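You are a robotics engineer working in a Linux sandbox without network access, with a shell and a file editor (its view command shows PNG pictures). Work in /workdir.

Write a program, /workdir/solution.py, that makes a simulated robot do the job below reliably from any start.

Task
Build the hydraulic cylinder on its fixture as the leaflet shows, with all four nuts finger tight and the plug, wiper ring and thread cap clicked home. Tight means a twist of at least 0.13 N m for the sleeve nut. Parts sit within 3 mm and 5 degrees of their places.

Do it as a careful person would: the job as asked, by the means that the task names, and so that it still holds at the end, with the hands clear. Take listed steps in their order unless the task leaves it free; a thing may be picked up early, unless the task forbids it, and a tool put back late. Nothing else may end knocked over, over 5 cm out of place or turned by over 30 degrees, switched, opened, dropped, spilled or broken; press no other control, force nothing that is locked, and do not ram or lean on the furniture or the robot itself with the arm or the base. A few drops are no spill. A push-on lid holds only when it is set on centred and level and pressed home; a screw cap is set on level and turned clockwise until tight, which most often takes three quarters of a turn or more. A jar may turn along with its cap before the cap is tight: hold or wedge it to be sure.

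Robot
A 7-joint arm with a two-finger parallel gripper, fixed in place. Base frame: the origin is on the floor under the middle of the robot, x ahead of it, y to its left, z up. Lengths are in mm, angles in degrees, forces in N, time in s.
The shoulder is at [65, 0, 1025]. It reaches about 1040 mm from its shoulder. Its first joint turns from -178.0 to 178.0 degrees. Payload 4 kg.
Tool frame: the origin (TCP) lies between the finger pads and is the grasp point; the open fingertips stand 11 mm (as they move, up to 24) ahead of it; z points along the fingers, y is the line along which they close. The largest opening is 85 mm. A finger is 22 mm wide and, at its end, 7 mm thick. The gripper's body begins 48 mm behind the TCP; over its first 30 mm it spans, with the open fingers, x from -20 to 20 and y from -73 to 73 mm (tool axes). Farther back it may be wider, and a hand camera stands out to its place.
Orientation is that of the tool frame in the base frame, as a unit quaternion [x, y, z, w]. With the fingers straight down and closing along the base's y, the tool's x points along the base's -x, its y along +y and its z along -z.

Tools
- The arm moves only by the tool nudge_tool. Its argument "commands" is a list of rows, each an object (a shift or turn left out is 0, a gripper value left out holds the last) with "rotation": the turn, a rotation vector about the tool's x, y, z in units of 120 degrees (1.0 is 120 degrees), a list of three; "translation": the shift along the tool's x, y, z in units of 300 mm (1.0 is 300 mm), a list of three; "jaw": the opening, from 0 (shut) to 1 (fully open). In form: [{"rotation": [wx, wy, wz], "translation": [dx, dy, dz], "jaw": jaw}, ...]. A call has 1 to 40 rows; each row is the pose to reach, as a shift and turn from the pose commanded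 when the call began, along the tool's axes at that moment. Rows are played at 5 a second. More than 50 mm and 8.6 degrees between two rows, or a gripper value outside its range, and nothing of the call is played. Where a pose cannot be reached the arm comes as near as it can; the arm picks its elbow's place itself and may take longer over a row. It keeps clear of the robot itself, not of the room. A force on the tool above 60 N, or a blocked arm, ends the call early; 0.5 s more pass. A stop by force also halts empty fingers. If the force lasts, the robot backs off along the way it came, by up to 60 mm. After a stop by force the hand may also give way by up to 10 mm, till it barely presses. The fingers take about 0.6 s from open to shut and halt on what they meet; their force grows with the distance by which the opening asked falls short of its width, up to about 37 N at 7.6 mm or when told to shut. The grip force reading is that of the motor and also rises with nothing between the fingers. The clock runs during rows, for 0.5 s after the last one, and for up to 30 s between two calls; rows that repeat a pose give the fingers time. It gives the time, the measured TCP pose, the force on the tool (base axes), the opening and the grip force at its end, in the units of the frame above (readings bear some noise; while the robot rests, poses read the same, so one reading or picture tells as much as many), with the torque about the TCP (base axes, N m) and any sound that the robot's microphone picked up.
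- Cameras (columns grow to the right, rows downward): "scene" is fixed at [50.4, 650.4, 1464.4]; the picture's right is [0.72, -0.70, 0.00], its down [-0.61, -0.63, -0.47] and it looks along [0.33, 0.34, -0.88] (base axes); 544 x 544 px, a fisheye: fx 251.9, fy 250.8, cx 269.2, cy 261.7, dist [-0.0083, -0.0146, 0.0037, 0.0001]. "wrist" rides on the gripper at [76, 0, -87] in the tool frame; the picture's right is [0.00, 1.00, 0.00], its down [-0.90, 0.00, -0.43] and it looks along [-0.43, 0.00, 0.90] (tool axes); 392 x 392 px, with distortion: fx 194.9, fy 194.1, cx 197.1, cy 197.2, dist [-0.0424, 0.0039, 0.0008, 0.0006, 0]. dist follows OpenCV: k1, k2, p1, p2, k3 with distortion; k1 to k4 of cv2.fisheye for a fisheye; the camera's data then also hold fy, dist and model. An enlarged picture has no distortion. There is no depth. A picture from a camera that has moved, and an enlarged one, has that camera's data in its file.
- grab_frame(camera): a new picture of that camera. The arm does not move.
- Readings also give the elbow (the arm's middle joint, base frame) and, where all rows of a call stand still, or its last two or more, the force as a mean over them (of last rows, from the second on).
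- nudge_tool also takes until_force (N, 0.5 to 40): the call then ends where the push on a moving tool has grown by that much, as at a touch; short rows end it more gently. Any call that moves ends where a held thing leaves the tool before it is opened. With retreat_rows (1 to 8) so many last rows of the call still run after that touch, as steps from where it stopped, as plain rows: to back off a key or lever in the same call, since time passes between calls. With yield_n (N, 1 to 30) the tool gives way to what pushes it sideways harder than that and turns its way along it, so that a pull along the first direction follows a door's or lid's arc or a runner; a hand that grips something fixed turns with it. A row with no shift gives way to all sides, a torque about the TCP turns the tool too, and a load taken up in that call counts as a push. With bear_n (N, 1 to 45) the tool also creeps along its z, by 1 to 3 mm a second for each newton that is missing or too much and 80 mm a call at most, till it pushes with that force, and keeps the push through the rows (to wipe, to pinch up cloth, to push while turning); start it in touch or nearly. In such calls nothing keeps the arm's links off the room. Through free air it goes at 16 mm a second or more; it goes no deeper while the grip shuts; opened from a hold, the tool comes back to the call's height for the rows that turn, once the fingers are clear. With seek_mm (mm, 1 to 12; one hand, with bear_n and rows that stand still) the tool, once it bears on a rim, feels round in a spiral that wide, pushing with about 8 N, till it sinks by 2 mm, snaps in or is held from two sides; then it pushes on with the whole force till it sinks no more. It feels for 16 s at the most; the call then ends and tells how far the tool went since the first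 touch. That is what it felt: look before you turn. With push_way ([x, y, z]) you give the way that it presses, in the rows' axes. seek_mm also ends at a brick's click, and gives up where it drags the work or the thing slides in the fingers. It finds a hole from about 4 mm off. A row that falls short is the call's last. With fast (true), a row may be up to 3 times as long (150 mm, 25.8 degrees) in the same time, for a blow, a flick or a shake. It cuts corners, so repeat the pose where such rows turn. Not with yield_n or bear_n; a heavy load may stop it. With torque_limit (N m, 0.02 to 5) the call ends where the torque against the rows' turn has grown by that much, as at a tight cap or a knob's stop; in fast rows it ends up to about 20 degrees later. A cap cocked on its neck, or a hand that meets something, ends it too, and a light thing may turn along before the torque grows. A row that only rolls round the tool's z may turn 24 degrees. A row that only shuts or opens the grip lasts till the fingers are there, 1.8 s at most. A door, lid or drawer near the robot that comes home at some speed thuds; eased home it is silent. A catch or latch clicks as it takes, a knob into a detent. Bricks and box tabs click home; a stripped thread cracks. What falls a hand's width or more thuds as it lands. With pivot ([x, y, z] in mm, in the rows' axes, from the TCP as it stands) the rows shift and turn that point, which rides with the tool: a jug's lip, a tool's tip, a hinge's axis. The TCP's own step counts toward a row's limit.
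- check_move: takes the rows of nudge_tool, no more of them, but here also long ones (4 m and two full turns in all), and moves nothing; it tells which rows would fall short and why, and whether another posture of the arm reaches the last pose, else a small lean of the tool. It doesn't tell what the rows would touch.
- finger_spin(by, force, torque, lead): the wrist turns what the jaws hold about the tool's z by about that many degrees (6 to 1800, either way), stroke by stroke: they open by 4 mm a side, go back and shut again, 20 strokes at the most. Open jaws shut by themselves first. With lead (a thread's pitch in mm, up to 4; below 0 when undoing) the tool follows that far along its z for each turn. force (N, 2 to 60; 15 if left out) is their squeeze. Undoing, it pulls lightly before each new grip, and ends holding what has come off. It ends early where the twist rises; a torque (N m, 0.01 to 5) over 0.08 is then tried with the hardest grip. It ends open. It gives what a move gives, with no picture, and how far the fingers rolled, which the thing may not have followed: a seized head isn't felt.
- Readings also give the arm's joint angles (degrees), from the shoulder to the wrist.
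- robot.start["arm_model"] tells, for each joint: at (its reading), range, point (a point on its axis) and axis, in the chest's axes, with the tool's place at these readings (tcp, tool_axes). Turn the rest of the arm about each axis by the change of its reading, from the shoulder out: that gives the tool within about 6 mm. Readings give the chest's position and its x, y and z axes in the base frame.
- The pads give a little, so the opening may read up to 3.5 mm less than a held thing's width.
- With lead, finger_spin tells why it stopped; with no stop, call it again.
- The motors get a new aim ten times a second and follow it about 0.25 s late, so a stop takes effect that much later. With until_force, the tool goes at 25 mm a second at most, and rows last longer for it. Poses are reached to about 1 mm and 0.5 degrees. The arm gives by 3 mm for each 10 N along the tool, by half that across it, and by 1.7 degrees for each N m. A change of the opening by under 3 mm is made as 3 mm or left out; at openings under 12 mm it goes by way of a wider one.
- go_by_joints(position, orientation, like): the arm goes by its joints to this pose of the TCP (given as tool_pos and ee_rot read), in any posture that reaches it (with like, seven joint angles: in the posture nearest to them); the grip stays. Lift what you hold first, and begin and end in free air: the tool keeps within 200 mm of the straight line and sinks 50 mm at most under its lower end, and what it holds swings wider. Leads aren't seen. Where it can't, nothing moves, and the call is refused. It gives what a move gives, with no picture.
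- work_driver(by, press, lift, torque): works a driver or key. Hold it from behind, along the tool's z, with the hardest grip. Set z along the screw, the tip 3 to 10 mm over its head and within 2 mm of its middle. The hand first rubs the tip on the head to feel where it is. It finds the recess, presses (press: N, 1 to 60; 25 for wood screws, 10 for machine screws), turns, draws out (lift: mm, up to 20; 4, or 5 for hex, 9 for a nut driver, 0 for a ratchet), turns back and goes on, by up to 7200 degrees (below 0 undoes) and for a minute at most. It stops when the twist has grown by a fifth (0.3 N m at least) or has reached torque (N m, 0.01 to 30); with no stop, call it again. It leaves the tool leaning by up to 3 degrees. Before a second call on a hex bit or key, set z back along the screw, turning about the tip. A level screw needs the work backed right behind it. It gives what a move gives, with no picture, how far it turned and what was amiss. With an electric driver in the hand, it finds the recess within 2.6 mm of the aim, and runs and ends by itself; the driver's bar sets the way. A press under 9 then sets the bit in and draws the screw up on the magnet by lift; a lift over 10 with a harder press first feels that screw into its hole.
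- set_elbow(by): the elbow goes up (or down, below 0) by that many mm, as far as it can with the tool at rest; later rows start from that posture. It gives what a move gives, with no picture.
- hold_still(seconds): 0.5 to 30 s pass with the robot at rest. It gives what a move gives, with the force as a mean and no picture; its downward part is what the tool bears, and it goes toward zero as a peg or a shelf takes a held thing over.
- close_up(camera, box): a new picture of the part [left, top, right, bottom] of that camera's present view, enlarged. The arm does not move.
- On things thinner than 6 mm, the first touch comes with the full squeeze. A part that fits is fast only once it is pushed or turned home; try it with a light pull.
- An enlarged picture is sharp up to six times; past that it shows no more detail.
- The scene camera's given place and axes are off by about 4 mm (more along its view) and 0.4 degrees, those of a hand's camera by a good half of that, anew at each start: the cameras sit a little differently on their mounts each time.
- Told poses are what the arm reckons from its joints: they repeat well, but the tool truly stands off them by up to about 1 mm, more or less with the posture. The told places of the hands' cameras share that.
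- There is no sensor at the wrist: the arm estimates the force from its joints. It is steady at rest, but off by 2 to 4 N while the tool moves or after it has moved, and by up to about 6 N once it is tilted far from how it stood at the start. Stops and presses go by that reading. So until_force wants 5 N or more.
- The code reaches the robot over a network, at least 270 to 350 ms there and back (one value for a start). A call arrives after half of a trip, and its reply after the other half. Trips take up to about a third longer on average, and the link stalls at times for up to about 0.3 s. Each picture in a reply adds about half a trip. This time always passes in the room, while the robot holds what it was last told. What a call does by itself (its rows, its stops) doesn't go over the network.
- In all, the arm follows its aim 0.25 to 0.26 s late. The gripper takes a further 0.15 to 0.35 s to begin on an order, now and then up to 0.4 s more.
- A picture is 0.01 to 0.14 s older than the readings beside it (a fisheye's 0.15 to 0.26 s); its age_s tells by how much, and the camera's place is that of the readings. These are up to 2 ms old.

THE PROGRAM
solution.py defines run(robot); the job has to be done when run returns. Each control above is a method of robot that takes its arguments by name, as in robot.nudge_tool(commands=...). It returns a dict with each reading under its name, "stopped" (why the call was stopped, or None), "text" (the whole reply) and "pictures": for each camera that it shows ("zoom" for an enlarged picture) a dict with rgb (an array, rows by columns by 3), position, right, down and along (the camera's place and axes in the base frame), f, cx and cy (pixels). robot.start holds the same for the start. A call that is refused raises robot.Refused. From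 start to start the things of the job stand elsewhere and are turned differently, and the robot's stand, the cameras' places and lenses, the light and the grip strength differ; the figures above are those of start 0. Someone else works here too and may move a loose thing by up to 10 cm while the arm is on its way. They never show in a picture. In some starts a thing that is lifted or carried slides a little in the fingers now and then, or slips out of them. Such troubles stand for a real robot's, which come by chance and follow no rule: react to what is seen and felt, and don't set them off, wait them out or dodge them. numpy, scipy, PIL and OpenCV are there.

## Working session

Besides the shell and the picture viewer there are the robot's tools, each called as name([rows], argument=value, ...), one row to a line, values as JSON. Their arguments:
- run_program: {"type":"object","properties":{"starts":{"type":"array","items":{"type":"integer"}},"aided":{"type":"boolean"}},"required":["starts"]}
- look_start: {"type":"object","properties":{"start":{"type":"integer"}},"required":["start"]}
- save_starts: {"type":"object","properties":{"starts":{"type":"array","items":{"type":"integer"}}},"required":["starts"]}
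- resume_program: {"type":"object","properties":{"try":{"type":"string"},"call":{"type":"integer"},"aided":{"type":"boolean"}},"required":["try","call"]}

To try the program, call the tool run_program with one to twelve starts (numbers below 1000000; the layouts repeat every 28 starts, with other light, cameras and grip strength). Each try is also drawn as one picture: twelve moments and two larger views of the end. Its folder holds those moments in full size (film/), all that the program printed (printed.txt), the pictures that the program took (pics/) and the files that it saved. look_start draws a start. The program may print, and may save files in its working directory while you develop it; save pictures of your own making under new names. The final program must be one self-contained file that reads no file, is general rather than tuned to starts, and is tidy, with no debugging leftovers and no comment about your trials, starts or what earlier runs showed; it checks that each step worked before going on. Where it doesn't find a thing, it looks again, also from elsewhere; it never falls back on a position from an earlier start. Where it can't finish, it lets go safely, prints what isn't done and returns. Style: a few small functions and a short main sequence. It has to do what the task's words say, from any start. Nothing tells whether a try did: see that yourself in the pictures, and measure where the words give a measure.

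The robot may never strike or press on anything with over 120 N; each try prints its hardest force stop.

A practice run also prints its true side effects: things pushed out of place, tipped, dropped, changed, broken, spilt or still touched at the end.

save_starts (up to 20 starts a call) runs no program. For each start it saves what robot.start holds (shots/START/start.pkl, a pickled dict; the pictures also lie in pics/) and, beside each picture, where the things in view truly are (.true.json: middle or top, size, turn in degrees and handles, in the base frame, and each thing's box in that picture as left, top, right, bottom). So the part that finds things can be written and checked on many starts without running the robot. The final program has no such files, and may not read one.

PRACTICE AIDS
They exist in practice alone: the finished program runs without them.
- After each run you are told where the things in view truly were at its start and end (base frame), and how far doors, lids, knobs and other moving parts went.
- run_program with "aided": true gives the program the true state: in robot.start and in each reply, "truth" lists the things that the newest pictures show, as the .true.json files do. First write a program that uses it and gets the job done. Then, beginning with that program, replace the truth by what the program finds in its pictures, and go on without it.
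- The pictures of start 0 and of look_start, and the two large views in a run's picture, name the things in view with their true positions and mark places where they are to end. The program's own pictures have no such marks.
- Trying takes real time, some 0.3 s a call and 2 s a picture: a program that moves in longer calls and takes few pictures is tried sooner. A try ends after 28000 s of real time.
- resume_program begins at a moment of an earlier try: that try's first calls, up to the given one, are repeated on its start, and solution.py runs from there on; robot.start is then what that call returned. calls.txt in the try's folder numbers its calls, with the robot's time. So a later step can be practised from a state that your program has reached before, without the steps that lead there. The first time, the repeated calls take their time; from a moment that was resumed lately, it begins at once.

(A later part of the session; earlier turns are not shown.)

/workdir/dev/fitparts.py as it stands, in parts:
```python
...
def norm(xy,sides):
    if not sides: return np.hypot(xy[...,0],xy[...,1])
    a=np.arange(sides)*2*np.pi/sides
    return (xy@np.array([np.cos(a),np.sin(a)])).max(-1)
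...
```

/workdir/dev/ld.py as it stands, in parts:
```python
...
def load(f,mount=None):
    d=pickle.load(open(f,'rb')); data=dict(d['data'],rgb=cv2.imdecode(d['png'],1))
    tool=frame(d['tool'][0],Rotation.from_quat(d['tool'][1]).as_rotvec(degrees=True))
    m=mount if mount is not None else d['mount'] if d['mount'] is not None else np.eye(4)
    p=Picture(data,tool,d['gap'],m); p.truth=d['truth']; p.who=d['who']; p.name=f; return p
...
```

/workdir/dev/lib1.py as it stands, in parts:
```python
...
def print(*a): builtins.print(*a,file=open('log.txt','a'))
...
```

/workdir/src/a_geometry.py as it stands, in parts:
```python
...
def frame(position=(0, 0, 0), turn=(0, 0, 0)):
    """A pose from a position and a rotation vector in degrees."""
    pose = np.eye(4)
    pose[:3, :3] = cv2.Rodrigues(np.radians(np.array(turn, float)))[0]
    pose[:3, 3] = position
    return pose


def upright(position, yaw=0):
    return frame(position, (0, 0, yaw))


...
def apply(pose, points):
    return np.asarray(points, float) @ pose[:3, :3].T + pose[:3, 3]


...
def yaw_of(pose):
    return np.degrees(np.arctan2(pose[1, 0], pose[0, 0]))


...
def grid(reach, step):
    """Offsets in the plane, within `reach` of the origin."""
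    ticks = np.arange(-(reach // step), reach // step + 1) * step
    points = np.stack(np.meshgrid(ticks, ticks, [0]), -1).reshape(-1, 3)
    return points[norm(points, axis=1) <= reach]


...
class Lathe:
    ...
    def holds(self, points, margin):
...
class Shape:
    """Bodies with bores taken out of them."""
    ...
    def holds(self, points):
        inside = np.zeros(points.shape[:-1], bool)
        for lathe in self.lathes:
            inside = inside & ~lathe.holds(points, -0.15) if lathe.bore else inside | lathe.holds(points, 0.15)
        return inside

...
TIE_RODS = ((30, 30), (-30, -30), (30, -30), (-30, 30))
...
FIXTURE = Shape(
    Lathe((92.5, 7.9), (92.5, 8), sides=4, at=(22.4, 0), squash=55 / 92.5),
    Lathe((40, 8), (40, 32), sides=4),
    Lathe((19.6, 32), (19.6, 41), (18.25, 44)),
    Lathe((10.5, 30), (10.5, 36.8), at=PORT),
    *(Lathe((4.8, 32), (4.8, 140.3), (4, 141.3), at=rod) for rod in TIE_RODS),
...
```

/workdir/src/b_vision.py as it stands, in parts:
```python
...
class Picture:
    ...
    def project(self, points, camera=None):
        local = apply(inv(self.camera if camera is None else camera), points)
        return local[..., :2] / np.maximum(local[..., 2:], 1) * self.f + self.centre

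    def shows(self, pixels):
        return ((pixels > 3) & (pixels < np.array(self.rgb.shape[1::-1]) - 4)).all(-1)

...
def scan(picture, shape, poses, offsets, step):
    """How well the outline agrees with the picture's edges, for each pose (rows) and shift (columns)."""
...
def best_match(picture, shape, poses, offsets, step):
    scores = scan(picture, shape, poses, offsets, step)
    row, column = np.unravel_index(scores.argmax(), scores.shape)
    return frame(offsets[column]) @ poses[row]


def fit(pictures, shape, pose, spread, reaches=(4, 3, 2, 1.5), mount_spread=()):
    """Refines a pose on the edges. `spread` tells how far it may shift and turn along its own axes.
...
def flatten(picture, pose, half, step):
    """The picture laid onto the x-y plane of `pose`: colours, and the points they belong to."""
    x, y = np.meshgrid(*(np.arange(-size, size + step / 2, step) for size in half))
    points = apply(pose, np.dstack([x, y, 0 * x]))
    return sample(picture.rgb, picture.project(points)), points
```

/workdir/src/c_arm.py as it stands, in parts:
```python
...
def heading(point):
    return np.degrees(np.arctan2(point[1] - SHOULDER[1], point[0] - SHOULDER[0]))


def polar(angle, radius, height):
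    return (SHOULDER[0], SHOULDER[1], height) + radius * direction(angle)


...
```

View /workdir/v/a.png

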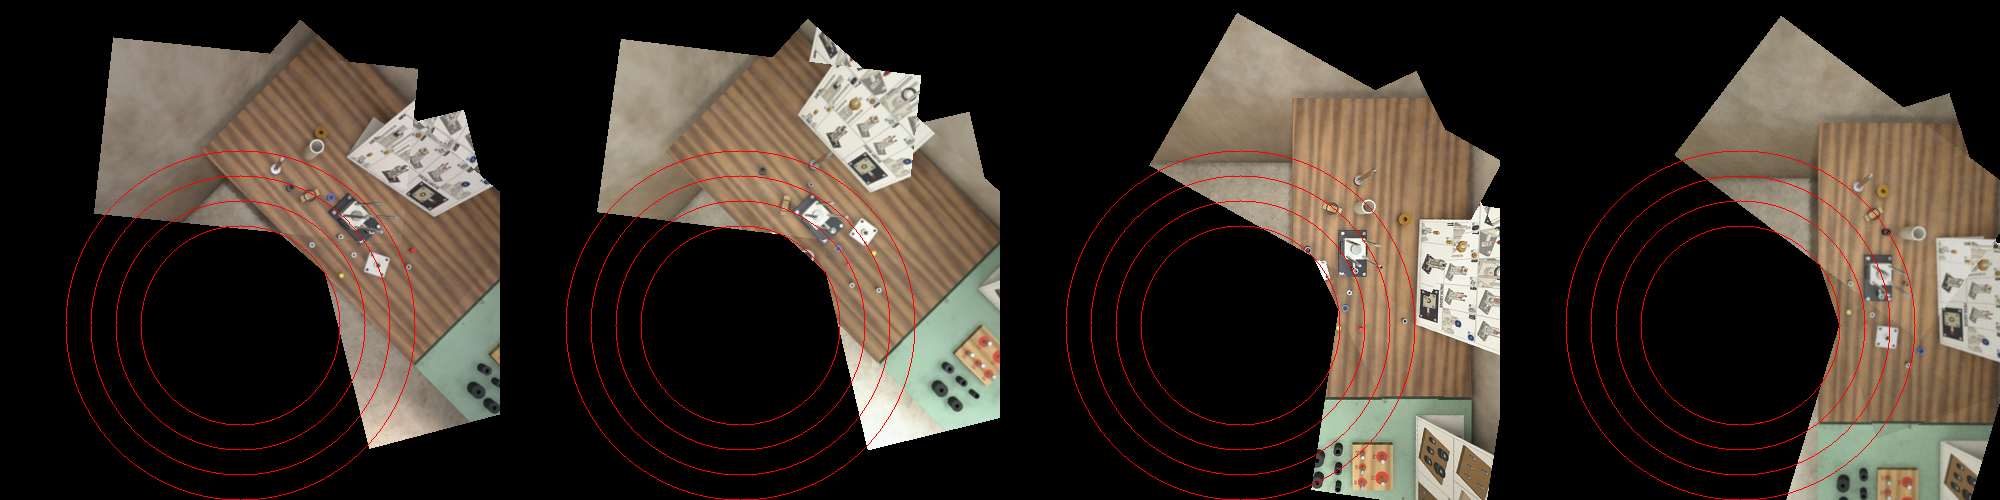

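```bash
cd /workdir; cat > dev/t1.py <<'E'
exec(open('/workdir/dev/ld.py').read())
import time
PLATE=Shape(*[l for l in FIXTURE.lathes if tuple(l.at[:2]) not in TIE_RODS])
ims=[]
for f in sorted(glob.glob('runs/010_start*/p*.pk'))[::2]:
    p=load(f); t=time.time()
    c=polar(heading(p.tool[:3,3]),600,740)
    off=grid(450,7); px=p.project(c+off); off=off[p.shows(px)&(px[:,1]<215)]
    poses=[upright(c,y) for y in range(0,360,8)]
    sc=scan(p,PLATE,poses,off,7); r,k=np.unravel_index(sc.argmax(),sc.shape); best=frame(off[k])@poses[r]
    far=norm(off-off[k],axis=1)>40
    b2=best_match(p,FIXTURE,[best@upright((0,0,0),y) for y in range(-8,9,2)],grid(12,2),2)
    pose,_,share=fit([p],FIXTURE,b2,(5,5,3,.01,.01,3),(2,1.5,1.5))
    print(f,sc.max().round(2),sc[:,far].max().round(2),pose[:3,3].round(),yaw_of(pose).round(1),share.round(2),round(time.time()-t,1))
E
python3 dev/t1.py
```

```text
runs/010_start0/p0002.pk 0.37 0.36 [239. 546. 743.] -23.2 0.32 2.6
runs/010_start0/p0006.pk 0.47 0.33 [498. 439. 743.] -45.4 0.75 2.8
runs/010_start1/p0002.pk 0.41 0.4 [1004. -158.  736.] -103.2 0.32 2.7
runs/010_start1/p0006.pk 0.51 0.37 [497. 442. 740.] -44.8 0.72 2.8
runs/010_start11/p0002.pk 0.43 0.38 [607. 285. 740.] -64.8 0.44 2.7
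runs/010_start11/p0006.pk 0.53 0.37 [463. 405. 742.] -44.9 0.82 2.7
runs/010_start19/p0002.pk 0.3 0.28 [278. 530. 741.] -96.7 0.35 2.6
runs/010_start19/p0006.pk 0.47 0.39 [355. 442. 736.] -44.8 0.78 2.7
runs/010_start24/p0002.pk 0.39 0.36 [511. 312. 737.] -90.2 0.78 2.7
runs/010_start24/p0006.pk 0.47 0.36 [511. 311. 738.] -90.4 0.8 2.7
runs/010_start27/p0002.pk 0.46 0.4 [613. 206. 739.] -90.2 0.84 2.7
runs/010_start27/p0006.pk 0.46 0.37 [612. 209. 737.] -89.8 0.7 2.7
```

```bash
cd /workdir; cat > src/d_find.py <<'E'

# ---------------------------------------------------------------- finding things

BENCH_HEIGHT = 740


def tones(rgb):
    """Brightness, redness and yellowness on a log scale, where the light only adds a constant."""
    red, green, blue = np.moveaxis(np.log(np.asarray(rgb, np.float32) + 6), -1, 0)
    return np.stack([(red + green + blue) / 3, red - green, green - blue], -1)


def spot_fixture(picture):
    """The fixture's rough pose in a wide picture, or None: a light block on a dark plate on wood."""
    centre = polar(heading(picture.tool[:3, 3]), 600, BENCH_HEIGHT + 20)
    rgb, points = flatten(picture, upright(centre), (560, 560), 4)
    spots = points[110:171, 110:171] - centre
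    guesses = []
    for yaw in range(0, 360, 10):
        local = apply(upright((0, 0, 0), -yaw), spots) + (0, 0, 8)
        pattern = np.zeros(spots.shape, np.float32)
        pattern[FIXTURE.lathes[0].holds(local, 0)] = (-0.5, -0.9, -0.9)
        pattern[FIXTURE.lathes[1].holds(local, 0)] = (0.4, -0.8, -0.5)
        features = np.clip(tones(rgb) - np.median(tones(rgb[rgb.min(-1) > 0]), 0), -0.8, 0.8) * np.float32([1, 3, 3])
        _, score, _, (x, y) = cv2.minMaxLoc(cv2.matchTemplate(features, pattern, cv2.TM_CCOEFF_NORMED))
        guesses.append((score, yaw, (*points[y + 30, x + 30, :2], BENCH_HEIGHT)))
    for _, yaw, position in sorted(guesses, reverse=True)[:6]:
        poses = [upright(position, yaw + turn) for turn in range(-9, 10, 3)]
        guess = best_match(picture, FIXTURE, poses, grid(20, 2.5), 2.5)
        pose, _, share = fit([picture], FIXTURE, guess, (5, 5, 3, 0.01, 0.01, 3), (2, 1.5, 1.5))
        if share > 0.62:
            return pose
    return None

E
cat > dev/t1.py <<'E'
exec(open('/workdir/dev/ld.py').read())
import time
for f in sorted(glob.glob('runs/010_start*/p*.pk')):
    p=load(f); t=time.time()
    pose=spot_fixture(p)
    print(f,round(heading(p.tool[:3,3])),None if pose is None else (pose[:3,3].round(),yaw_of(pose).round(1),round(heading(pose[:3,3]))),round(time.time()-t,1))
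E
python3 dev/t1.py
```

```text
runs/010_start0/p0002.pk 90 (array([500., 438., 739.]), np.float64(-46.0), 45) 0.8
runs/010_start0/p0004.pk 14 (array([499., 435., 744.]), np.float64(-45.4), 45) 0.8
runs/010_start0/p0006.pk 50 (array([499., 440., 742.]), np.float64(-45.6), 45) 0.7
runs/010_start0/p0008.pk 84 (array([495., 439., 745.]), np.float64(-45.4), 45) 0.7
runs/010_start1/p0002.pk -4 None 2.0
runs/010_start1/p0004.pk 5 (array([498., 437., 743.]), np.float64(-45.6), 45) 0.7
runs/010_start1/p0006.pk 40 (array([497., 443., 741.]), np.float64(-44.8), 45) 0.8
runs/010_start1/p0008.pk 75 (array([489., 444., 744.]), np.float64(-45.5), 46) 0.8
runs/010_start11/p0002.pk 0 (array([463., 404., 739.]), np.float64(-44.5), 45) 0.8
runs/010_start11/p0004.pk 0 (array([464., 399., 744.]), np.float64(-45.5), 45) 0.8
runs/010_start11/p0006.pk 35 (array([463., 405., 742.]), np.float64(-44.8), 45) 0.8
runs/010_start11/p0008.pk 70 (array([462., 406., 745.]), np.float64(-44.6), 45) 0.8
runs/010_start19/p0002.pk 100 (array([350., 441., 744.]), np.float64(-45.6), 57) 0.7
runs/010_start19/p0004.pk 13 (array([357., 437., 743.]), np.float64(-45.1), 56) 0.8
runs/010_start19/p0006.pk 48 (array([355., 442., 736.]), np.float64(-44.8), 56) 0.8
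runs/010_start19/p0008.pk 83 (array([352., 441., 744.]), np.float64(-44.2), 56) 0.7
runs/010_start24/p0002.pk 13 (array([511., 312., 737.]), np.float64(-90.2), 35) 0.7
runs/010_start24/p0004.pk -9 (array([512., 309., 742.]), np.float64(-90.1), 34) 0.7
runs/010_start24/p0006.pk 26 (array([511., 311., 738.]), np.float64(-90.5), 35) 0.7
runs/010_start24/p0008.pk 61 (array([508., 310., 740.]), np.float64(-90.4), 35) 0.7
runs/010_start27/p0002.pk -23 (array([613., 205., 739.]), np.float64(-90.3), 20) 0.7
runs/010_start27/p0004.pk -17 (array([613., 207., 738.]), np.float64(-90.1), 20) 0.7
runs/010_start27/p0006.pk 18 (array([612., 209., 738.]), np.float64(-89.8), 21) 0.7
runs/010_start27/p0008.pk 53 (array([606., 213., 741.]), np.float64(-89.9), 21) 0.7
```

```bash
cd /workdir; ls; ls src dev runs; cat src/a_geometry.py src/b_vision.py
```

```text
dev
pics
runs
shots
solution.py
src
start0
v
dev:
e1.py
e2.py
e3.py
e4.py
e5.py
e6.py
e7.py
ef.py
fing.py
fitfix.py
fitparts.py
lay.py
ld.py
lib0.py
lib1.py
mont.py
sheet0.py
t1.py
tri.py
wrap.py

runs:
002_start1
004_start0
005_start0
006_start2
007_start2
008_start0
008_start1
008_start14
008_start8
009_start2
010_start0
010_start1
010_start10
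010_start11
010_start19
010_start24
010_start27

src:
a_geometry.py
b_vision.py
c_arm.py
d_find.py
"""Builds the hydraulic cylinder on its fixture, in the order of the leaflet.

Poses are 4x4 matrices in the base frame (mm). A part's frame sits in the middle of its foot,
z along its axis. Parts are found by matching their outlines to the wrist camera's pictures.
"""
from dataclasses import dataclass, field
from itertools import product

import cv2
import numpy as np
from numpy.linalg import inv, norm
from scipy.optimize import least_squares
from scipy.spatial.transform import Rotation


class Failed(Exception):
    """A step did not work out."""


# ---------------------------------------------------------------- poses

def frame(position=(0, 0, 0), turn=(0, 0, 0)):
    """A pose from a position and a rotation vector in degrees."""
    pose = np.eye(4)
    pose[:3, :3] = cv2.Rodrigues(np.radians(np.array(turn, float)))[0]
    pose[:3, 3] = position
    return pose


def upright(position, yaw=0):
    return frame(position, (0, 0, yaw))


def pointing(position, yaw, lean=0):
    """Fingers down, the camera on the side `yaw`, the fingertips leaning towards that side."""
    return upright(position, yaw) @ frame(turn=(0, -lean, 0)) @ frame(turn=(180, 0, 0))


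def raised(pose, by):
    return frame((0, 0, by)) @ pose


def apply(pose, points):
    return np.asarray(points, float) @ pose[:3, :3].T + pose[:3, 3]


def turn_of(pose):
    return Rotation.from_matrix(pose[:3, :3]).as_rotvec(degrees=True)


def yaw_of(pose):
    return np.degrees(np.arctan2(pose[1, 0], pose[0, 0]))


def wrap(angle, period=360):
    return (angle + period / 2) % period - period / 2


def direction(angle):
    angle = np.radians(angle)
    return np.stack([np.cos(angle), np.sin(angle), 0 * angle], -1)


def grid(reach, step):
    """Offsets in the plane, within `reach` of the origin."""
    ticks = np.arange(-(reach // step), reach // step + 1) * step
    points = np.stack(np.meshgrid(ticks, ticks, [0]), -1).reshape(-1, 3)
    return points[norm(points, axis=1) <= reach]


# ---------------------------------------------------------------- shapes

class Lathe:
    """A body or a bore: a round or many-sided section whose (radius, height) follow a profile."""

    def __init__(self, *profile, sides=0, at=(0, 0), squash=1, bore=False):
        self.radii, self.heights = np.array(profile, float).T
        self.sides, self.bore = sides, bore
        self.at, self.scale = np.array([*at, 0.0]), np.array([1, squash, 1])

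    def holds(self, points, margin):
        local = (points - self.at) / self.scale
        if self.sides:
            distance = (local @ direction(np.arange(self.sides) * 360 / self.sides).T).max(-1)
        else:
            distance = np.hypot(local[..., 0], local[..., 1])
        below, above = (np.interp(local[..., 2] + step, self.heights, self.radii, left=-1, right=-1)
                        for step in (-margin, margin))
        return distance < (np.minimum if margin > 0 else np.maximum)(below, above) - margin

    def rim(self, radius, height):
        """Points and tangents round one section."""
        if self.sides:
            count = int(np.clip(radius / 2.5, 6, 14))
            angles = np.repeat(np.arange(self.sides) * 360 / self.sides, count)
            along = np.tile(np.linspace(-0.8, 0.8, count), self.sides) * np.tan(np.pi / self.sides)
        else:
            angles = np.linspace(0, 360, int(np.clip(4 * radius, 20, 60)), endpoint=False)
            along = 0 * angles
        tangents = direction(angles + 90)
        points = radius * (direction(angles) + along[:, None] * tangents) * self.scale
        return points + self.at + (0, 0, height), tangents

    def edges(self, eye):
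        """Its rims, and the flanks that outline a round body as seen from `eye`."""
        found = [self.rim(*corner) for corner in zip(self.radii, self.heights)]
        toward = eye - self.at
        for i in np.flatnonzero(np.diff(self.heights) > 4) if not (self.bore or self.sides) else ():
            heights = np.linspace(*self.heights[i:i + 2], 12)[1:-1]
            radii = np.interp(heights, self.heights, self.radii)
            for side in (-1, 1):
                graze = np.arccos(np.minimum(radii / max(norm(toward[:2]), 1e-6), 1))
                points = radii[:, None] * direction(np.degrees(np.arctan2(toward[1], toward[0]) + side * graze))
                found.append((points + self.at + heights[:, None] * (0, 0, 1), np.tile((0, 0, 1.0), (10, 1))))
        return found


class Shape:
    """Bodies with bores taken out of them."""

    def __init__(self, *lathes):
        self.lathes = lathes
        self.height = max(lathe.heights[-1] for lathe in lathes)
        self.radius = max(lathe.rim(lathe.radii.max(), 0)[0][:, :2].__pow__(2).sum(1).max() for lathe in lathes) ** 0.5

    def holds(self, points):
        inside = np.zeros(points.shape[:-1], bool)
        for lathe in self.lathes:
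            inside = inside & ~lathe.holds(points, -0.15) if lathe.bore else inside | lathe.holds(points, 0.15)
        return inside

    def edges(self, eye):
        """Points and tangents of the edges that the shape doesn't hide from `eye`."""
        points, tangents = map(np.vstack, zip(*(edge for lathe in self.lathes for edge in lathe.edges(eye))))
        seen = ~self.holds(sight_lines(points, eye)).any(1)
        return points[seen], tangents[seen]


def sight_lines(points, eye):
    rays = eye - points
    steps = np.r_[np.geomspace(0.4, 16, 16), np.arange(20, 150, 4)]
    return points[:, None] + (rays / norm(rays, axis=1, keepdims=True))[:, None] * steps[:, None]


TIE_RODS = ((30, 30), (-30, -30), (30, -30), (-30, 30))
PORT = (82, 0)
FIXTURE = Shape(
    Lathe((92.5, 7.9), (92.5, 8), sides=4, at=(22.4, 0), squash=55 / 92.5),
    Lathe((40, 8), (40, 32), sides=4),
    Lathe((19.6, 32), (19.6, 41), (18.25, 44)),
    Lathe((10.5, 30), (10.5, 36.8), at=PORT),
    *(Lathe((4.8, 32), (4.8, 140.3), (4, 141.3), at=rod) for rod in TIE_RODS),
    Lathe((7, 36.7), (7, 36.8), at=PORT, bore=True))
SEAL_REST = Shape(Lathe((38, 0), (38, 12), sides=4, squash=12 / 38))
SHAPES = {
    "port plug": Shape(Lathe((5.1, 0), (6, 1.5), (6, 9), (9.4, 9), (9.4, 20.2), (8.6, 21))),
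    "barrel seal": Shape(Lathe((24.4, 0), (24.4, 5)), Lathe((20.4, 0), (20.4, 5), bore=True)),
    "cylinder barrel": Shape(Lathe((24.5, 0), (24.5, 70)), Lathe((20, 0), (20, 70), bore=True)),
    "piston rod": Shape(Lathe((19.4, 0), (19.4, 16), (8, 16), (8, 121), (6.5, 123), (4.9, 123), (4.9, 135), (4.2, 136))),
    "stop tube": Shape(Lathe((14.8, 0), (14.8, 22)), Lathe((8.5, 0), (8.5, 21), (9.3, 22), bore=True)),
    "gland bush": Shape(Lathe((18.4, 0), (19.6, 3), (19.6, 8), (24.4, 8), (24.4, 17)),
                        Lathe((8.4, 0), (8.4, 16), (9.3, 17), bore=True)),
    "head cap": Shape(Lathe((40, 0), (40, 17), sides=4), Lathe((13, 17), (13, 28)),
                      Lathe((8.6, 17), (8.6, 28), bore=True),
                      *(Lathe((5.5, 0), (5.5, 17), at=rod, bore=True) for rod in TIE_RODS)),
    "sleeve nut": Shape(Lathe((8.6, 0), (8.6, 20), sides=6), Lathe((5.15, 0), (5.15, 20), bore=True)),
    "wiper ring": Shape(Lathe((13, 0), (13, 10)), Lathe((8.4, 0), (8.4, 9), (9.3, 10), bore=True)),
    "thread cap": Shape(Lathe((9, 0), (9, 18), (8, 19))),
}


def fingertip(gap):
    """How far the fingertips stand ahead of the TCP at this opening."""
    return np.sqrt(57.15 ** 2 - (gap / 2 - 5.1) ** 2) - 32.6


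def hand_boxes(gap):
    """The hand as boxes (low corner, high corner) in the tool frame."""
    y, z = gap / 2, fingertip(gap)
    finger = [((-11, y, z - 12), (11, y + 7, z)),
              ((-11, y, z - 42), (11, y + 13, z - 12)),
              ((-20, y, -56), (20, y + 34, z - 42)),
              ((-20, 0, -85), (20, max(y + 32, 64), -50))]
    mirrored = [((low[0], -high[1], low[2]), (high[0], -low[1], high[2])) for low, high in finger]
    body = [((-40, -40, -200), (40, 40, -85)), ((-65, -18, -135), (-35, 18, -78)),
            ((60, -18, -125), (102, 18, -78)), ((35, -50, -170), (85, 50, -125))]
    return np.array(finger + mirrored + body, float)


# ---------------------------------------------------------------- pictures

class Picture:
    """An enlarged picture of the wrist camera, with the hand's pose and opening at that time."""

    def __init__(self, data, tool, gap, mount):
        self.told = np.eye(4)
        self.told[:3] = np.column_stack([data[key] for key in ("right", "down", "along", "position")])
        self.camera, self.tool, self.gap = self.told @ mount, tool, gap
        self.f, self.centre = data["f"], np.array([data["cx"], data["cy"]])
        self.rgb = data["rgb"].astype(np.float32)
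        self.soft = cv2.GaussianBlur(np.sqrt(self.rgb / 255), (0, 0), 0.8)

    def project(self, points, camera=None):
        local = apply(inv(self.camera if camera is None else camera), points)
        return local[..., :2] / np.maximum(local[..., 2:], 1) * self.f + self.centre

    def shows(self, pixels):
        return ((pixels > 3) & (pixels < np.array(self.rgb.shape[1::-1]) - 4)).all(-1)

    def pixels_per_mm(self, point):
        return self.f / norm(point - self.camera[:3, 3])

    def outline(self, shape, pose):
        """The shape's edges that neither it nor the fingers hide: points, and normals in the picture."""
        eye = self.camera[:3, 3]
        points, tangents = shape.edges(apply(inv(pose), eye))
        lines = apply(inv(self.tool), sight_lines(apply(pose, points), eye))
        free = ~np.any([((lines > low) & (lines < high)).all(-1).any(1) for low, high in hand_boxes(self.gap)[:8]], 0)
        points, tangents = points[free], tangents[free]
        run = self.project(apply(pose, points + 0.1 * tangents)) - self.project(apply(pose, points))
        return points, run[:, ::-1] * (1, -1) / np.maximum(norm(run, axis=1, keepdims=True), 1e-9)

    def edge_field(self, blur):
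        """Per pixel the edge's direction as cosine and sine of twice its angle, fading on weak edges."""
        dx, dy = (cv2.Sobel(self.soft, -1, *order, scale=1 / 8) for order in ((1, 0), (0, 1)))
        xx, yy, xy = (dx * dx).sum(2), (dy * dy).sum(2), (dx * dy).sum(2)
        return cv2.GaussianBlur(np.dstack([xx - yy, 2 * xy]) / (xx + yy + 0.015 ** 2)[..., None], (0, 0), blur)

    def nearest_edges(self, pixels, normals, reach):
        """Where an edge lies along each normal, and whether there is one."""
        steps = np.arange(-reach - 1, reach + 1.1, 0.5)
        line = sample(self.soft, pixels[:, None] + steps[:, None] * normals[:, None], cv2.INTER_CUBIC)
        slope, steps = norm(line[:, 2:] - line[:, :-2], axis=2), steps[2:-2]
        before, here, after = slope[:, :-2], slope[:, 1:-1], slope[:, 2:]
        appeal = ((here >= before) & (here >= after) & (here > 0.018)) * np.minimum(here, 0.06)
        best = np.arange(len(pixels)), np.argmax(appeal * np.exp(-(steps / reach) ** 2), 1)
        fraction = (after - before)[best] / np.maximum((2 * here - before - after)[best], 1e-9)
        offsets = steps[best[1]] + 0.25 * np.clip(fraction, -1, 1)
        return pixels + offsets[:, None] * normals, (appeal[best] > 0) & self.shows(pixels)


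def sample(image, pixels, how=cv2.INTER_LINEAR):
    return cv2.remap(image, pixels.astype(np.float32), None, how)


def scan(picture, shape, poses, offsets, step):
    """How well the outline agrees with the picture's edges, for each pose (rows) and shift (columns)."""
    edges = picture.edge_field(max(0.4 * step * picture.pixels_per_mm(poses[0][:3, 3]), 0.5))
    scores = np.zeros((len(poses), len(offsets)))
    for row, pose in zip(scores, poses):
        points, normals = picture.outline(shape, pose)
        every = slice(None, None, len(points) // 120 + 1)
        points, (nx, ny) = apply(pose, points[every]), normals[every].T
        wanted = np.c_[nx * nx - ny * ny, 2 * nx * ny]
        for i in range(0, len(offsets), 5000) if len(points) else ():
            found = sample(edges, picture.project(points + offsets[i:i + 5000, None]))
            row[i:i + 5000] = np.einsum("opk,pk->o", found, wanted) / len(points)
    return scores


def best_match(picture, shape, poses, offsets, step):
    scores = scan(picture, shape, poses, offsets, step)
    row, column = np.unravel_index(scores.argmax(), scores.shape)
    return frame(offsets[column]) @ poses[row]


def fit(pictures, shape, pose, spread, reaches=(4, 3, 2, 1.5), mount_spread=()):
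    """Refines a pose on the edges. `spread` tells how far it may shift and turn along its own axes.

    With `mount_spread` the camera's seat on the hand is refined too.
    Returns the pose, the change of that seat, and the share of the outline that was found.
    """
    spread, middle = np.r_[spread, mount_spread].astype(float), frame((0, 0, shape.height / 2))

    def unpack(x):
        return pose @ middle @ frame(x[:3], x[3:6]) @ inv(middle), frame(x[6:9], x[9:]) if x[6:].size else np.eye(4)

    def misses(x):
        place, seat = unpack(x)
        return np.concatenate([((picture.project(apply(place, points), picture.camera @ seat) - edges) * normals).sum(1)
                               for picture, points, edges, normals in matches])

    x, share = np.zeros(len(spread)), 0
    for reach in reaches:
        (place, seat), matches, total = unpack(x), [], 0
        for picture in pictures:
            points, normals = picture.outline(shape, place)
            if len(points):
                pixels = picture.project(apply(place, points), picture.camera @ seat)
                edges, found = picture.nearest_edges(pixels, normals, reach)
                matches.append((picture, points[found], edges[found], normals[found]))
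                total += max(picture.shows(pixels).sum(), len(points) / 2)
        if not total:
            break
        for _ in range(3):
            miss = misses(x)
            slopes = np.array([misses(x + step) - miss for step in np.eye(len(x)) * 1e-3]) * 1e3
            weighted = slopes / (reach ** 2 / 4 + 4 * miss ** 2)
            x = x - np.linalg.solve(weighted @ slopes.T + np.diag(spread ** -2), weighted @ miss + x / spread ** 2)
        share = (abs(misses(x)) < 1).sum() / total
    return *unpack(x), share


def flatten(picture, pose, half, step):
    """The picture laid onto the x-y plane of `pose`: colours, and the points they belong to."""
    x, y = np.meshgrid(*(np.arange(-size, size + step / 2, step) for size in half))
    points = apply(pose, np.dstack([x, y, 0 * x]))
    return sample(picture.rgb, picture.project(points)), points
```

```bash
cd /workdir; cat src/c_arm.py src/d_find.py dev/wrap.py dev/ld.py dev/e7.py
```

```text
# ---------------------------------------------------------------- the arm

SHOULDER = np.array([60, 0, 1025.0])
ARM_REACH, WRIST_LENGTH = 716, 310
CAMERA = frame((76, 0, -87), (0, -25.45, 0)) @ frame(turn=(0, 0, 90))
OPEN = 85


def heading(point):
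    return np.degrees(np.arctan2(point[1] - SHOULDER[1], point[0] - SHOULDER[0]))


def polar(angle, radius, height):
    return (SHOULDER[0], SHOULDER[1], height) + radius * direction(angle)


def roll(tool):
    """About the last joint's angle: the tool's yaw against the arm's heading."""
    return wrap(yaw_of(tool) - heading(apply(tool, (0, 0, -WRIST_LENGTH))))


def overreach(tool):
    """How far the pose has to come inward to be reached with a bent elbow."""
    wrist = apply(tool, (0, 0, -WRIST_LENGTH)) - SHOULDER
    return norm(wrist[:2]) - np.sqrt(ARM_REACH ** 2 - wrist[2] ** 2)


def within_reach(tool):
    inward = -direction(heading(apply(tool, (0, 0, -WRIST_LENGTH))))
    return frame(inward * max(overreach(tool), 0)) @ tool


def facing(point, yaw, lean, distance):
    """The tool pose that has `point` in the middle of the camera's view."""
    return frame(point - apply(pointing((0, 0, 0), yaw, lean) @ CAMERA, (0, 0, distance))) @ pointing((0, 0, 0), yaw, lean)


def between(start, end, step=45.0, turn=8.0):
    """Poses along the straight way from start to end."""
    shift, spin = end[:3, 3] - start[:3, 3], turn_of(inv(start) @ end)
    count = int(max(norm(shift) / step, norm(spin) / turn)) + 1
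    return [frame(shift * i / count) @ start @ frame(turn=spin * i / count) for i in range(1, count + 1)]


def swing(start, end):
    """Poses from start to end round the robot, the wrist turning the way that its joint allows."""
    def split(tool):
        level = upright((0, 0, 0), -yaw_of(tool)) @ tool @ frame(turn=(-180, 0, 0))
        return np.r_[heading(tool[:3, 3]), norm((tool[:3, 3] - SHOULDER)[:2]), tool[2, 3], 0, turn_of(level)]

    a, b = split(start), split(end)
    a[3], b[3] = (v[0] + roll(tool) + wrap(yaw_of(tool) - v[0] - roll(tool)) for v, tool in ((a, start), (b, end)))
    change = b - a
    length = np.hypot(np.radians(change[0]) * max(a[1], b[1]), norm(change[1:3]))
    steps = np.linspace(a, b, int(max(length / 45, norm(change[3:]) / 8)) + 2)[1:]
    return [upright(polar(*v[:3]), v[3]) @ frame(turn=v[4:]) @ frame(turn=(180, 0, 0)) for v in steps]


class Arm:
    """Moves the robot in the base frame and takes pictures."""

    def __init__(self, robot):
        self.robot, self.model = robot, robot.start["arm_model"]
        self.lens = robot.start["pictures"]["wrist"]
        self.mount = np.eye(4)
        self.note(robot.start)

    def note(self, reply):
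        self.reply, self.gap = reply, reply["finger_gap"]
        self.tool = frame(reply["tool_pos"], Rotation.from_quat(reply["ee_rot"]).as_rotvec(degrees=True))
        return reply

    def posture(self, tool):
        """Joint angles that reach the pose with the elbow up."""
        def miss(angles):
            pose = np.eye(4)
            pose[:3] = np.column_stack([*self.model["tool_axes"], self.model["tcp"]])
            for angle, at, point, axis in list(zip(angles, *(self.model[key] for key in ("at", "point", "axis"))))[::-1]:
                pose = frame(point, np.multiply(axis, angle - at)) @ frame(np.negative(point)) @ pose
            off = inv(tool) @ frame(self.reply["chest position"]) @ pose
            return np.r_[off[:3, 3], 5 * turn_of(off), 0.05 * angles[2]]

        return least_squares(miss, [heading(tool[:3, 3]), 40, 0, 70, 0, 70, roll(tool)]).x

    def unfold(self, tool):
        """Goes to a pose in free air by the joints, which puts the elbow up. False if there is no way."""
        try:
            self.note(self.robot.go_by_joints(position=tool[:3, 3].tolist(), like=self.posture(tool).tolist(),
                                              orientation=Rotation.from_matrix(tool[:3, :3]).as_quat().tolist()))
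        except self.robot.Refused:
            return False
        return True

    def play(self, poses, jaw=None, **options):
        """Plays the poses as rows. False if the call was stopped."""
        while poses:
            rows = []
            for pose in poses[:40]:
                change = inv(self.tool) @ pose
                if norm(turn_of(change)) > 160:
                    break
                rows.append({"translation": (change[:3, 3] / 300).tolist(), "rotation": (turn_of(change) / 120).tolist(),
                             **({} if jaw is None else {"jaw": float(np.clip(jaw / OPEN, 0, 1))})})
            poses = poses[len(rows):]
            if self.note(self.robot.nudge_tool(commands=rows, **options))["stopped"]:
                return False
        return True

    def move(self, tool, step=45.0, **options):
        return self.play(between(self.tool, tool, step), **options)

    def settle(self, tool, point=(0, 0, 0), within=0.25):
        """Corrects the pose till `point`, which rides with the tool, is where it should be."""
        for attempt in range(5):
            miss = apply(tool, point) - apply(self.tool, point)
            askew = norm(turn_of(inv(tool) @ self.tool)) > 0.3 and attempt < 2
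            if norm(miss) < within and not askew:
                return
            self.play(between(self.tool, tool if askew else frame(miss) @ self.tool))

    def travel(self, tool, height, jaw=None):
        """Goes up to `height`, over to the pose and down to it."""
        up, over = (within_reach(raised(pose, max(height - pose[2, 3], 0))) for pose in (self.tool, tool))
        rise = between(self.tool, up) + [up] if up[2, 3] > self.tool[2, 3] + 1 else []
        if not (self.play(rise + swing(up, over) + [over], jaw) and (over[2, 3] < tool[2, 3] + 1 or self.move(tool))):
            raise Failed("the arm met something on its way")
        if norm(self.tool[:3, 3] - tool[:3, 3]) > 6:
            raise Failed("the arm fell short of a pose")

    def jaws(self, gap):
        self.play([self.tool] * 3, gap)

    def look(self, point, radius):
        """A picture of what lies within `radius` of `point`."""
        x, y, depth = apply(inv(self.tool @ CAMERA @ self.mount), point)
        slope = np.array([x, y]) / max(depth, 1)
        middle = slope * self.lens["f"] * (1 + self.lens["dist"][0] * min(slope @ slope, 2)) + (self.lens["cx"], self.lens["cy"])
        size = min(self.lens["rgb"].shape[:2])
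        half = int(np.clip(radius * self.lens["f"] / max(depth, 1) * np.sqrt(1 + slope @ slope), size / 12, size / 2))
        left, top = (int(v) for v in np.clip(middle - half, 0, size - 2 * half))
        reply = self.robot.close_up(camera="wrist", box=[left, top, left + 2 * half, top + 2 * half])
        return Picture(reply["pictures"]["zoom"], self.tool, self.gap, self.mount)


# ---------------------------------------------------------------- finding things

BENCH_HEIGHT = 740


def tones(rgb):
    """Brightness, redness and yellowness on a log scale, where the light only adds a constant."""
    red, green, blue = np.moveaxis(np.log(np.asarray(rgb, np.float32) + 6), -1, 0)
    return np.stack([(red + green + blue) / 3, red - green, green - blue], -1)


def spot_fixture(picture):
    """The fixture's rough pose in a wide picture, or None: a light block on a dark plate on wood."""
    centre = polar(heading(picture.tool[:3, 3]), 600, BENCH_HEIGHT + 20)
    rgb, points = flatten(picture, upright(centre), (560, 560), 4)
    spots = points[110:171, 110:171] - centre
    guesses = []
    for yaw in range(0, 360, 10):
        local = apply(upright((0, 0, 0), -yaw), spots) + (0, 0, 8)
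        pattern = np.zeros(spots.shape, np.float32)
        pattern[FIXTURE.lathes[0].holds(local, 0)] = (-0.5, -0.9, -0.9)
        pattern[FIXTURE.lathes[1].holds(local, 0)] = (0.4, -0.8, -0.5)
        features = np.clip(tones(rgb) - np.median(tones(rgb[rgb.min(-1) > 0]), 0), -0.8, 0.8) * np.float32([1, 3, 3])
        _, score, _, (x, y) = cv2.minMaxLoc(cv2.matchTemplate(features, pattern, cv2.TM_CCOEFF_NORMED))
        guesses.append((score, yaw, (*points[y + 30, x + 30, :2], BENCH_HEIGHT)))
    for _, yaw, position in sorted(guesses, reverse=True)[:6]:
        poses = [upright(position, yaw + turn) for turn in range(-9, 10, 3)]
        guess = best_match(picture, FIXTURE, poses, grid(20, 2.5), 2.5)
        pose, _, share = fit([picture], FIXTURE, guess, (5, 5, 3, 0.01, 0.01, 3), (2, 1.5, 1.5))
        if share > 0.62:
            return pose
    return None


# ======== development wrapper ========
import pickle as _pk, time as _time, inspect as _ins, traceback as _tb
def LOG(*a):
    with open('log.txt','a') as f: print(*a,file=f)
_STD=('clock','tool_pos','ee_rot','wrist_force','ft_torque','finger_gap','grasp_force','joint angles','elbow','chest position','chest axes',"joints allow a turn about the tool's z of")
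class Spy:
    def __init__(s,robot,n0=0):
        s._r=robot; s.start=dict(robot.start); s.Refused=robot.Refused; s.n=n0; s.truth={}; s._last=robot.start.get('truth'); s._t=_time.time()
    def __getattr__(s,name):
        def call(**k):
            who='<'.join(f.function for f in _ins.stack(0)[1:7] if f.function not in ('play','run','_run','<module>','_run_code','_run_module_as_main','<lambda>'))
            opt={a:(len(b) if a=='commands' else b) for a,b in k.items() if a not in('position','orientation','like')}
            if 'commands' in k: opt['d']=(np.array(k['commands'][-1]['translation'])*300).round(1).tolist(); opt['jaw']=round(k['commands'][-1].get('jaw',-1/85)*85,1)
            try: o=getattr(s._r,name)(**k)
            except s._r.Refused as e: LOG('REFUSED',name,who,opt,e); raise
            s.n+=1
            if 'truth' in o: s._last=o['truth']
            if 'tool_pos' in o:
                R=Rotation.from_quat(o['ee_rot']).as_matrix()
                extra=[l for l in o['text'].split('\n') if l.split(':')[0] not in _STD]
                LOG(f"{s.n} {o['clock']} {name[:6]} {who} {opt} p{o['tool_pos']} yaw{np.degrees(np.arctan2(R[1,0],R[0,0])):.1f} z{np.degrees(R[:2,2]).round(1)} F{o['wrist_force']} T{o['ft_torque']} g{o['finger_gap']}/{o['grasp_force']} j{np.round(o['joint angles']).astype(int).tolist()}",o['stopped'] or '',extra or '')
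                s._o=o
            else: LOG(s.n,name,who,opt)
            if o.get('pictures'):
                for c,p in o['pictures'].items():
                    last=s.__dict__.get('_o',s.start)
                    _pk.dump(dict(data={a:b for a,b in p.items() if a!='rgb'},png=cv2.imencode('.png',p['rgb'])[1],tool=(last['tool_pos'],last['ee_rot']),gap=last['finger_gap'],truth=o.get('truth'),who=who,mount=getattr(s.__dict__.get('arm'),'mount',None)),open(f'p{s.n:04d}.pk','wb'))
            return o
        return call
_arm_init=Arm.__init__
def _init(self,robot): _arm_init(self,robot); robot.arm=self
Arm.__init__=_init
import pickle,glob,sys,re,os
from PIL import Image
for _f in sorted(glob.glob('/workdir/src/*.py')): exec(compile(open(_f).read(),_f,'exec'))
def load(f,mount=None):
    d=pickle.load(open(f,'rb')); data=dict(d['data'],rgb=cv2.imdecode(d['png'],1))
    tool=frame(d['tool'][0],Rotation.from_quat(d['tool'][1]).as_rotvec(degrees=True))
    m=mount if mount is not None else d['mount'] if d['mount'] is not None else np.eye(4)
    p=Picture(data,tool,d['gap'],m); p.truth=d['truth']; p.who=d['who']; p.name=f; return p
def who(f): return pickle.load(open(f,'rb'))['who']
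def overlay(p,items=(),sc=1,text=None):
    im=cv2.resize(p.rgb.astype(np.uint8),None,fx=sc,fy=sc,interpolation=cv2.INTER_CUBIC)
    for shape,pose in items:
        pts,n=p.outline(shape,pose)
        for q in p.project(apply(pose,pts)):
            if np.abs(q).max()<2000: cv2.circle(im,tuple(((q+0.5)*sc*16-8).astype(int)),10,(0,255,0),-1,cv2.LINE_AA,4)
    if text: cv2.putText(im,text,(3,14),0,0.45,(255,255,0),1)
    return im
def sheet(ims,cols,out='/workdir/v/a.png',size=None):
    ims=[cv2.resize(i,(size,size*i.shape[0]//i.shape[1]),interpolation=cv2.INTER_AREA) if size else i for i in ims]
    while len(ims)%cols: ims.append(ims[0]*0)
    Image.fromarray(np.vstack([np.hstack(ims[i:i+cols]) for i in range(0,len(ims),cols)]).astype(np.uint8)).save(out)
def _run(robot):
    arm=Arm(robot)
    h=heading(arm.tool[:3,3])
    for r,z in ((440,1200),(460,1120)):
        if arm.unfold(pointing(polar(h,r,z),h,25)): break
    arm.look(apply(arm.tool@CAMERA,(0,0,500)),600)
    m=np.mean([t['centre'] for t in robot.start['truth']],axis=0); h0=heading(m)
    for d in (-35,0,35):
        arm.travel(pointing(polar(h0+d,440,1200),h0+d,25),1100)
        arm.look(apply(arm.tool@CAMERA,(0,0,500)),600)
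def run(robot): _run(Spy(robot))
```

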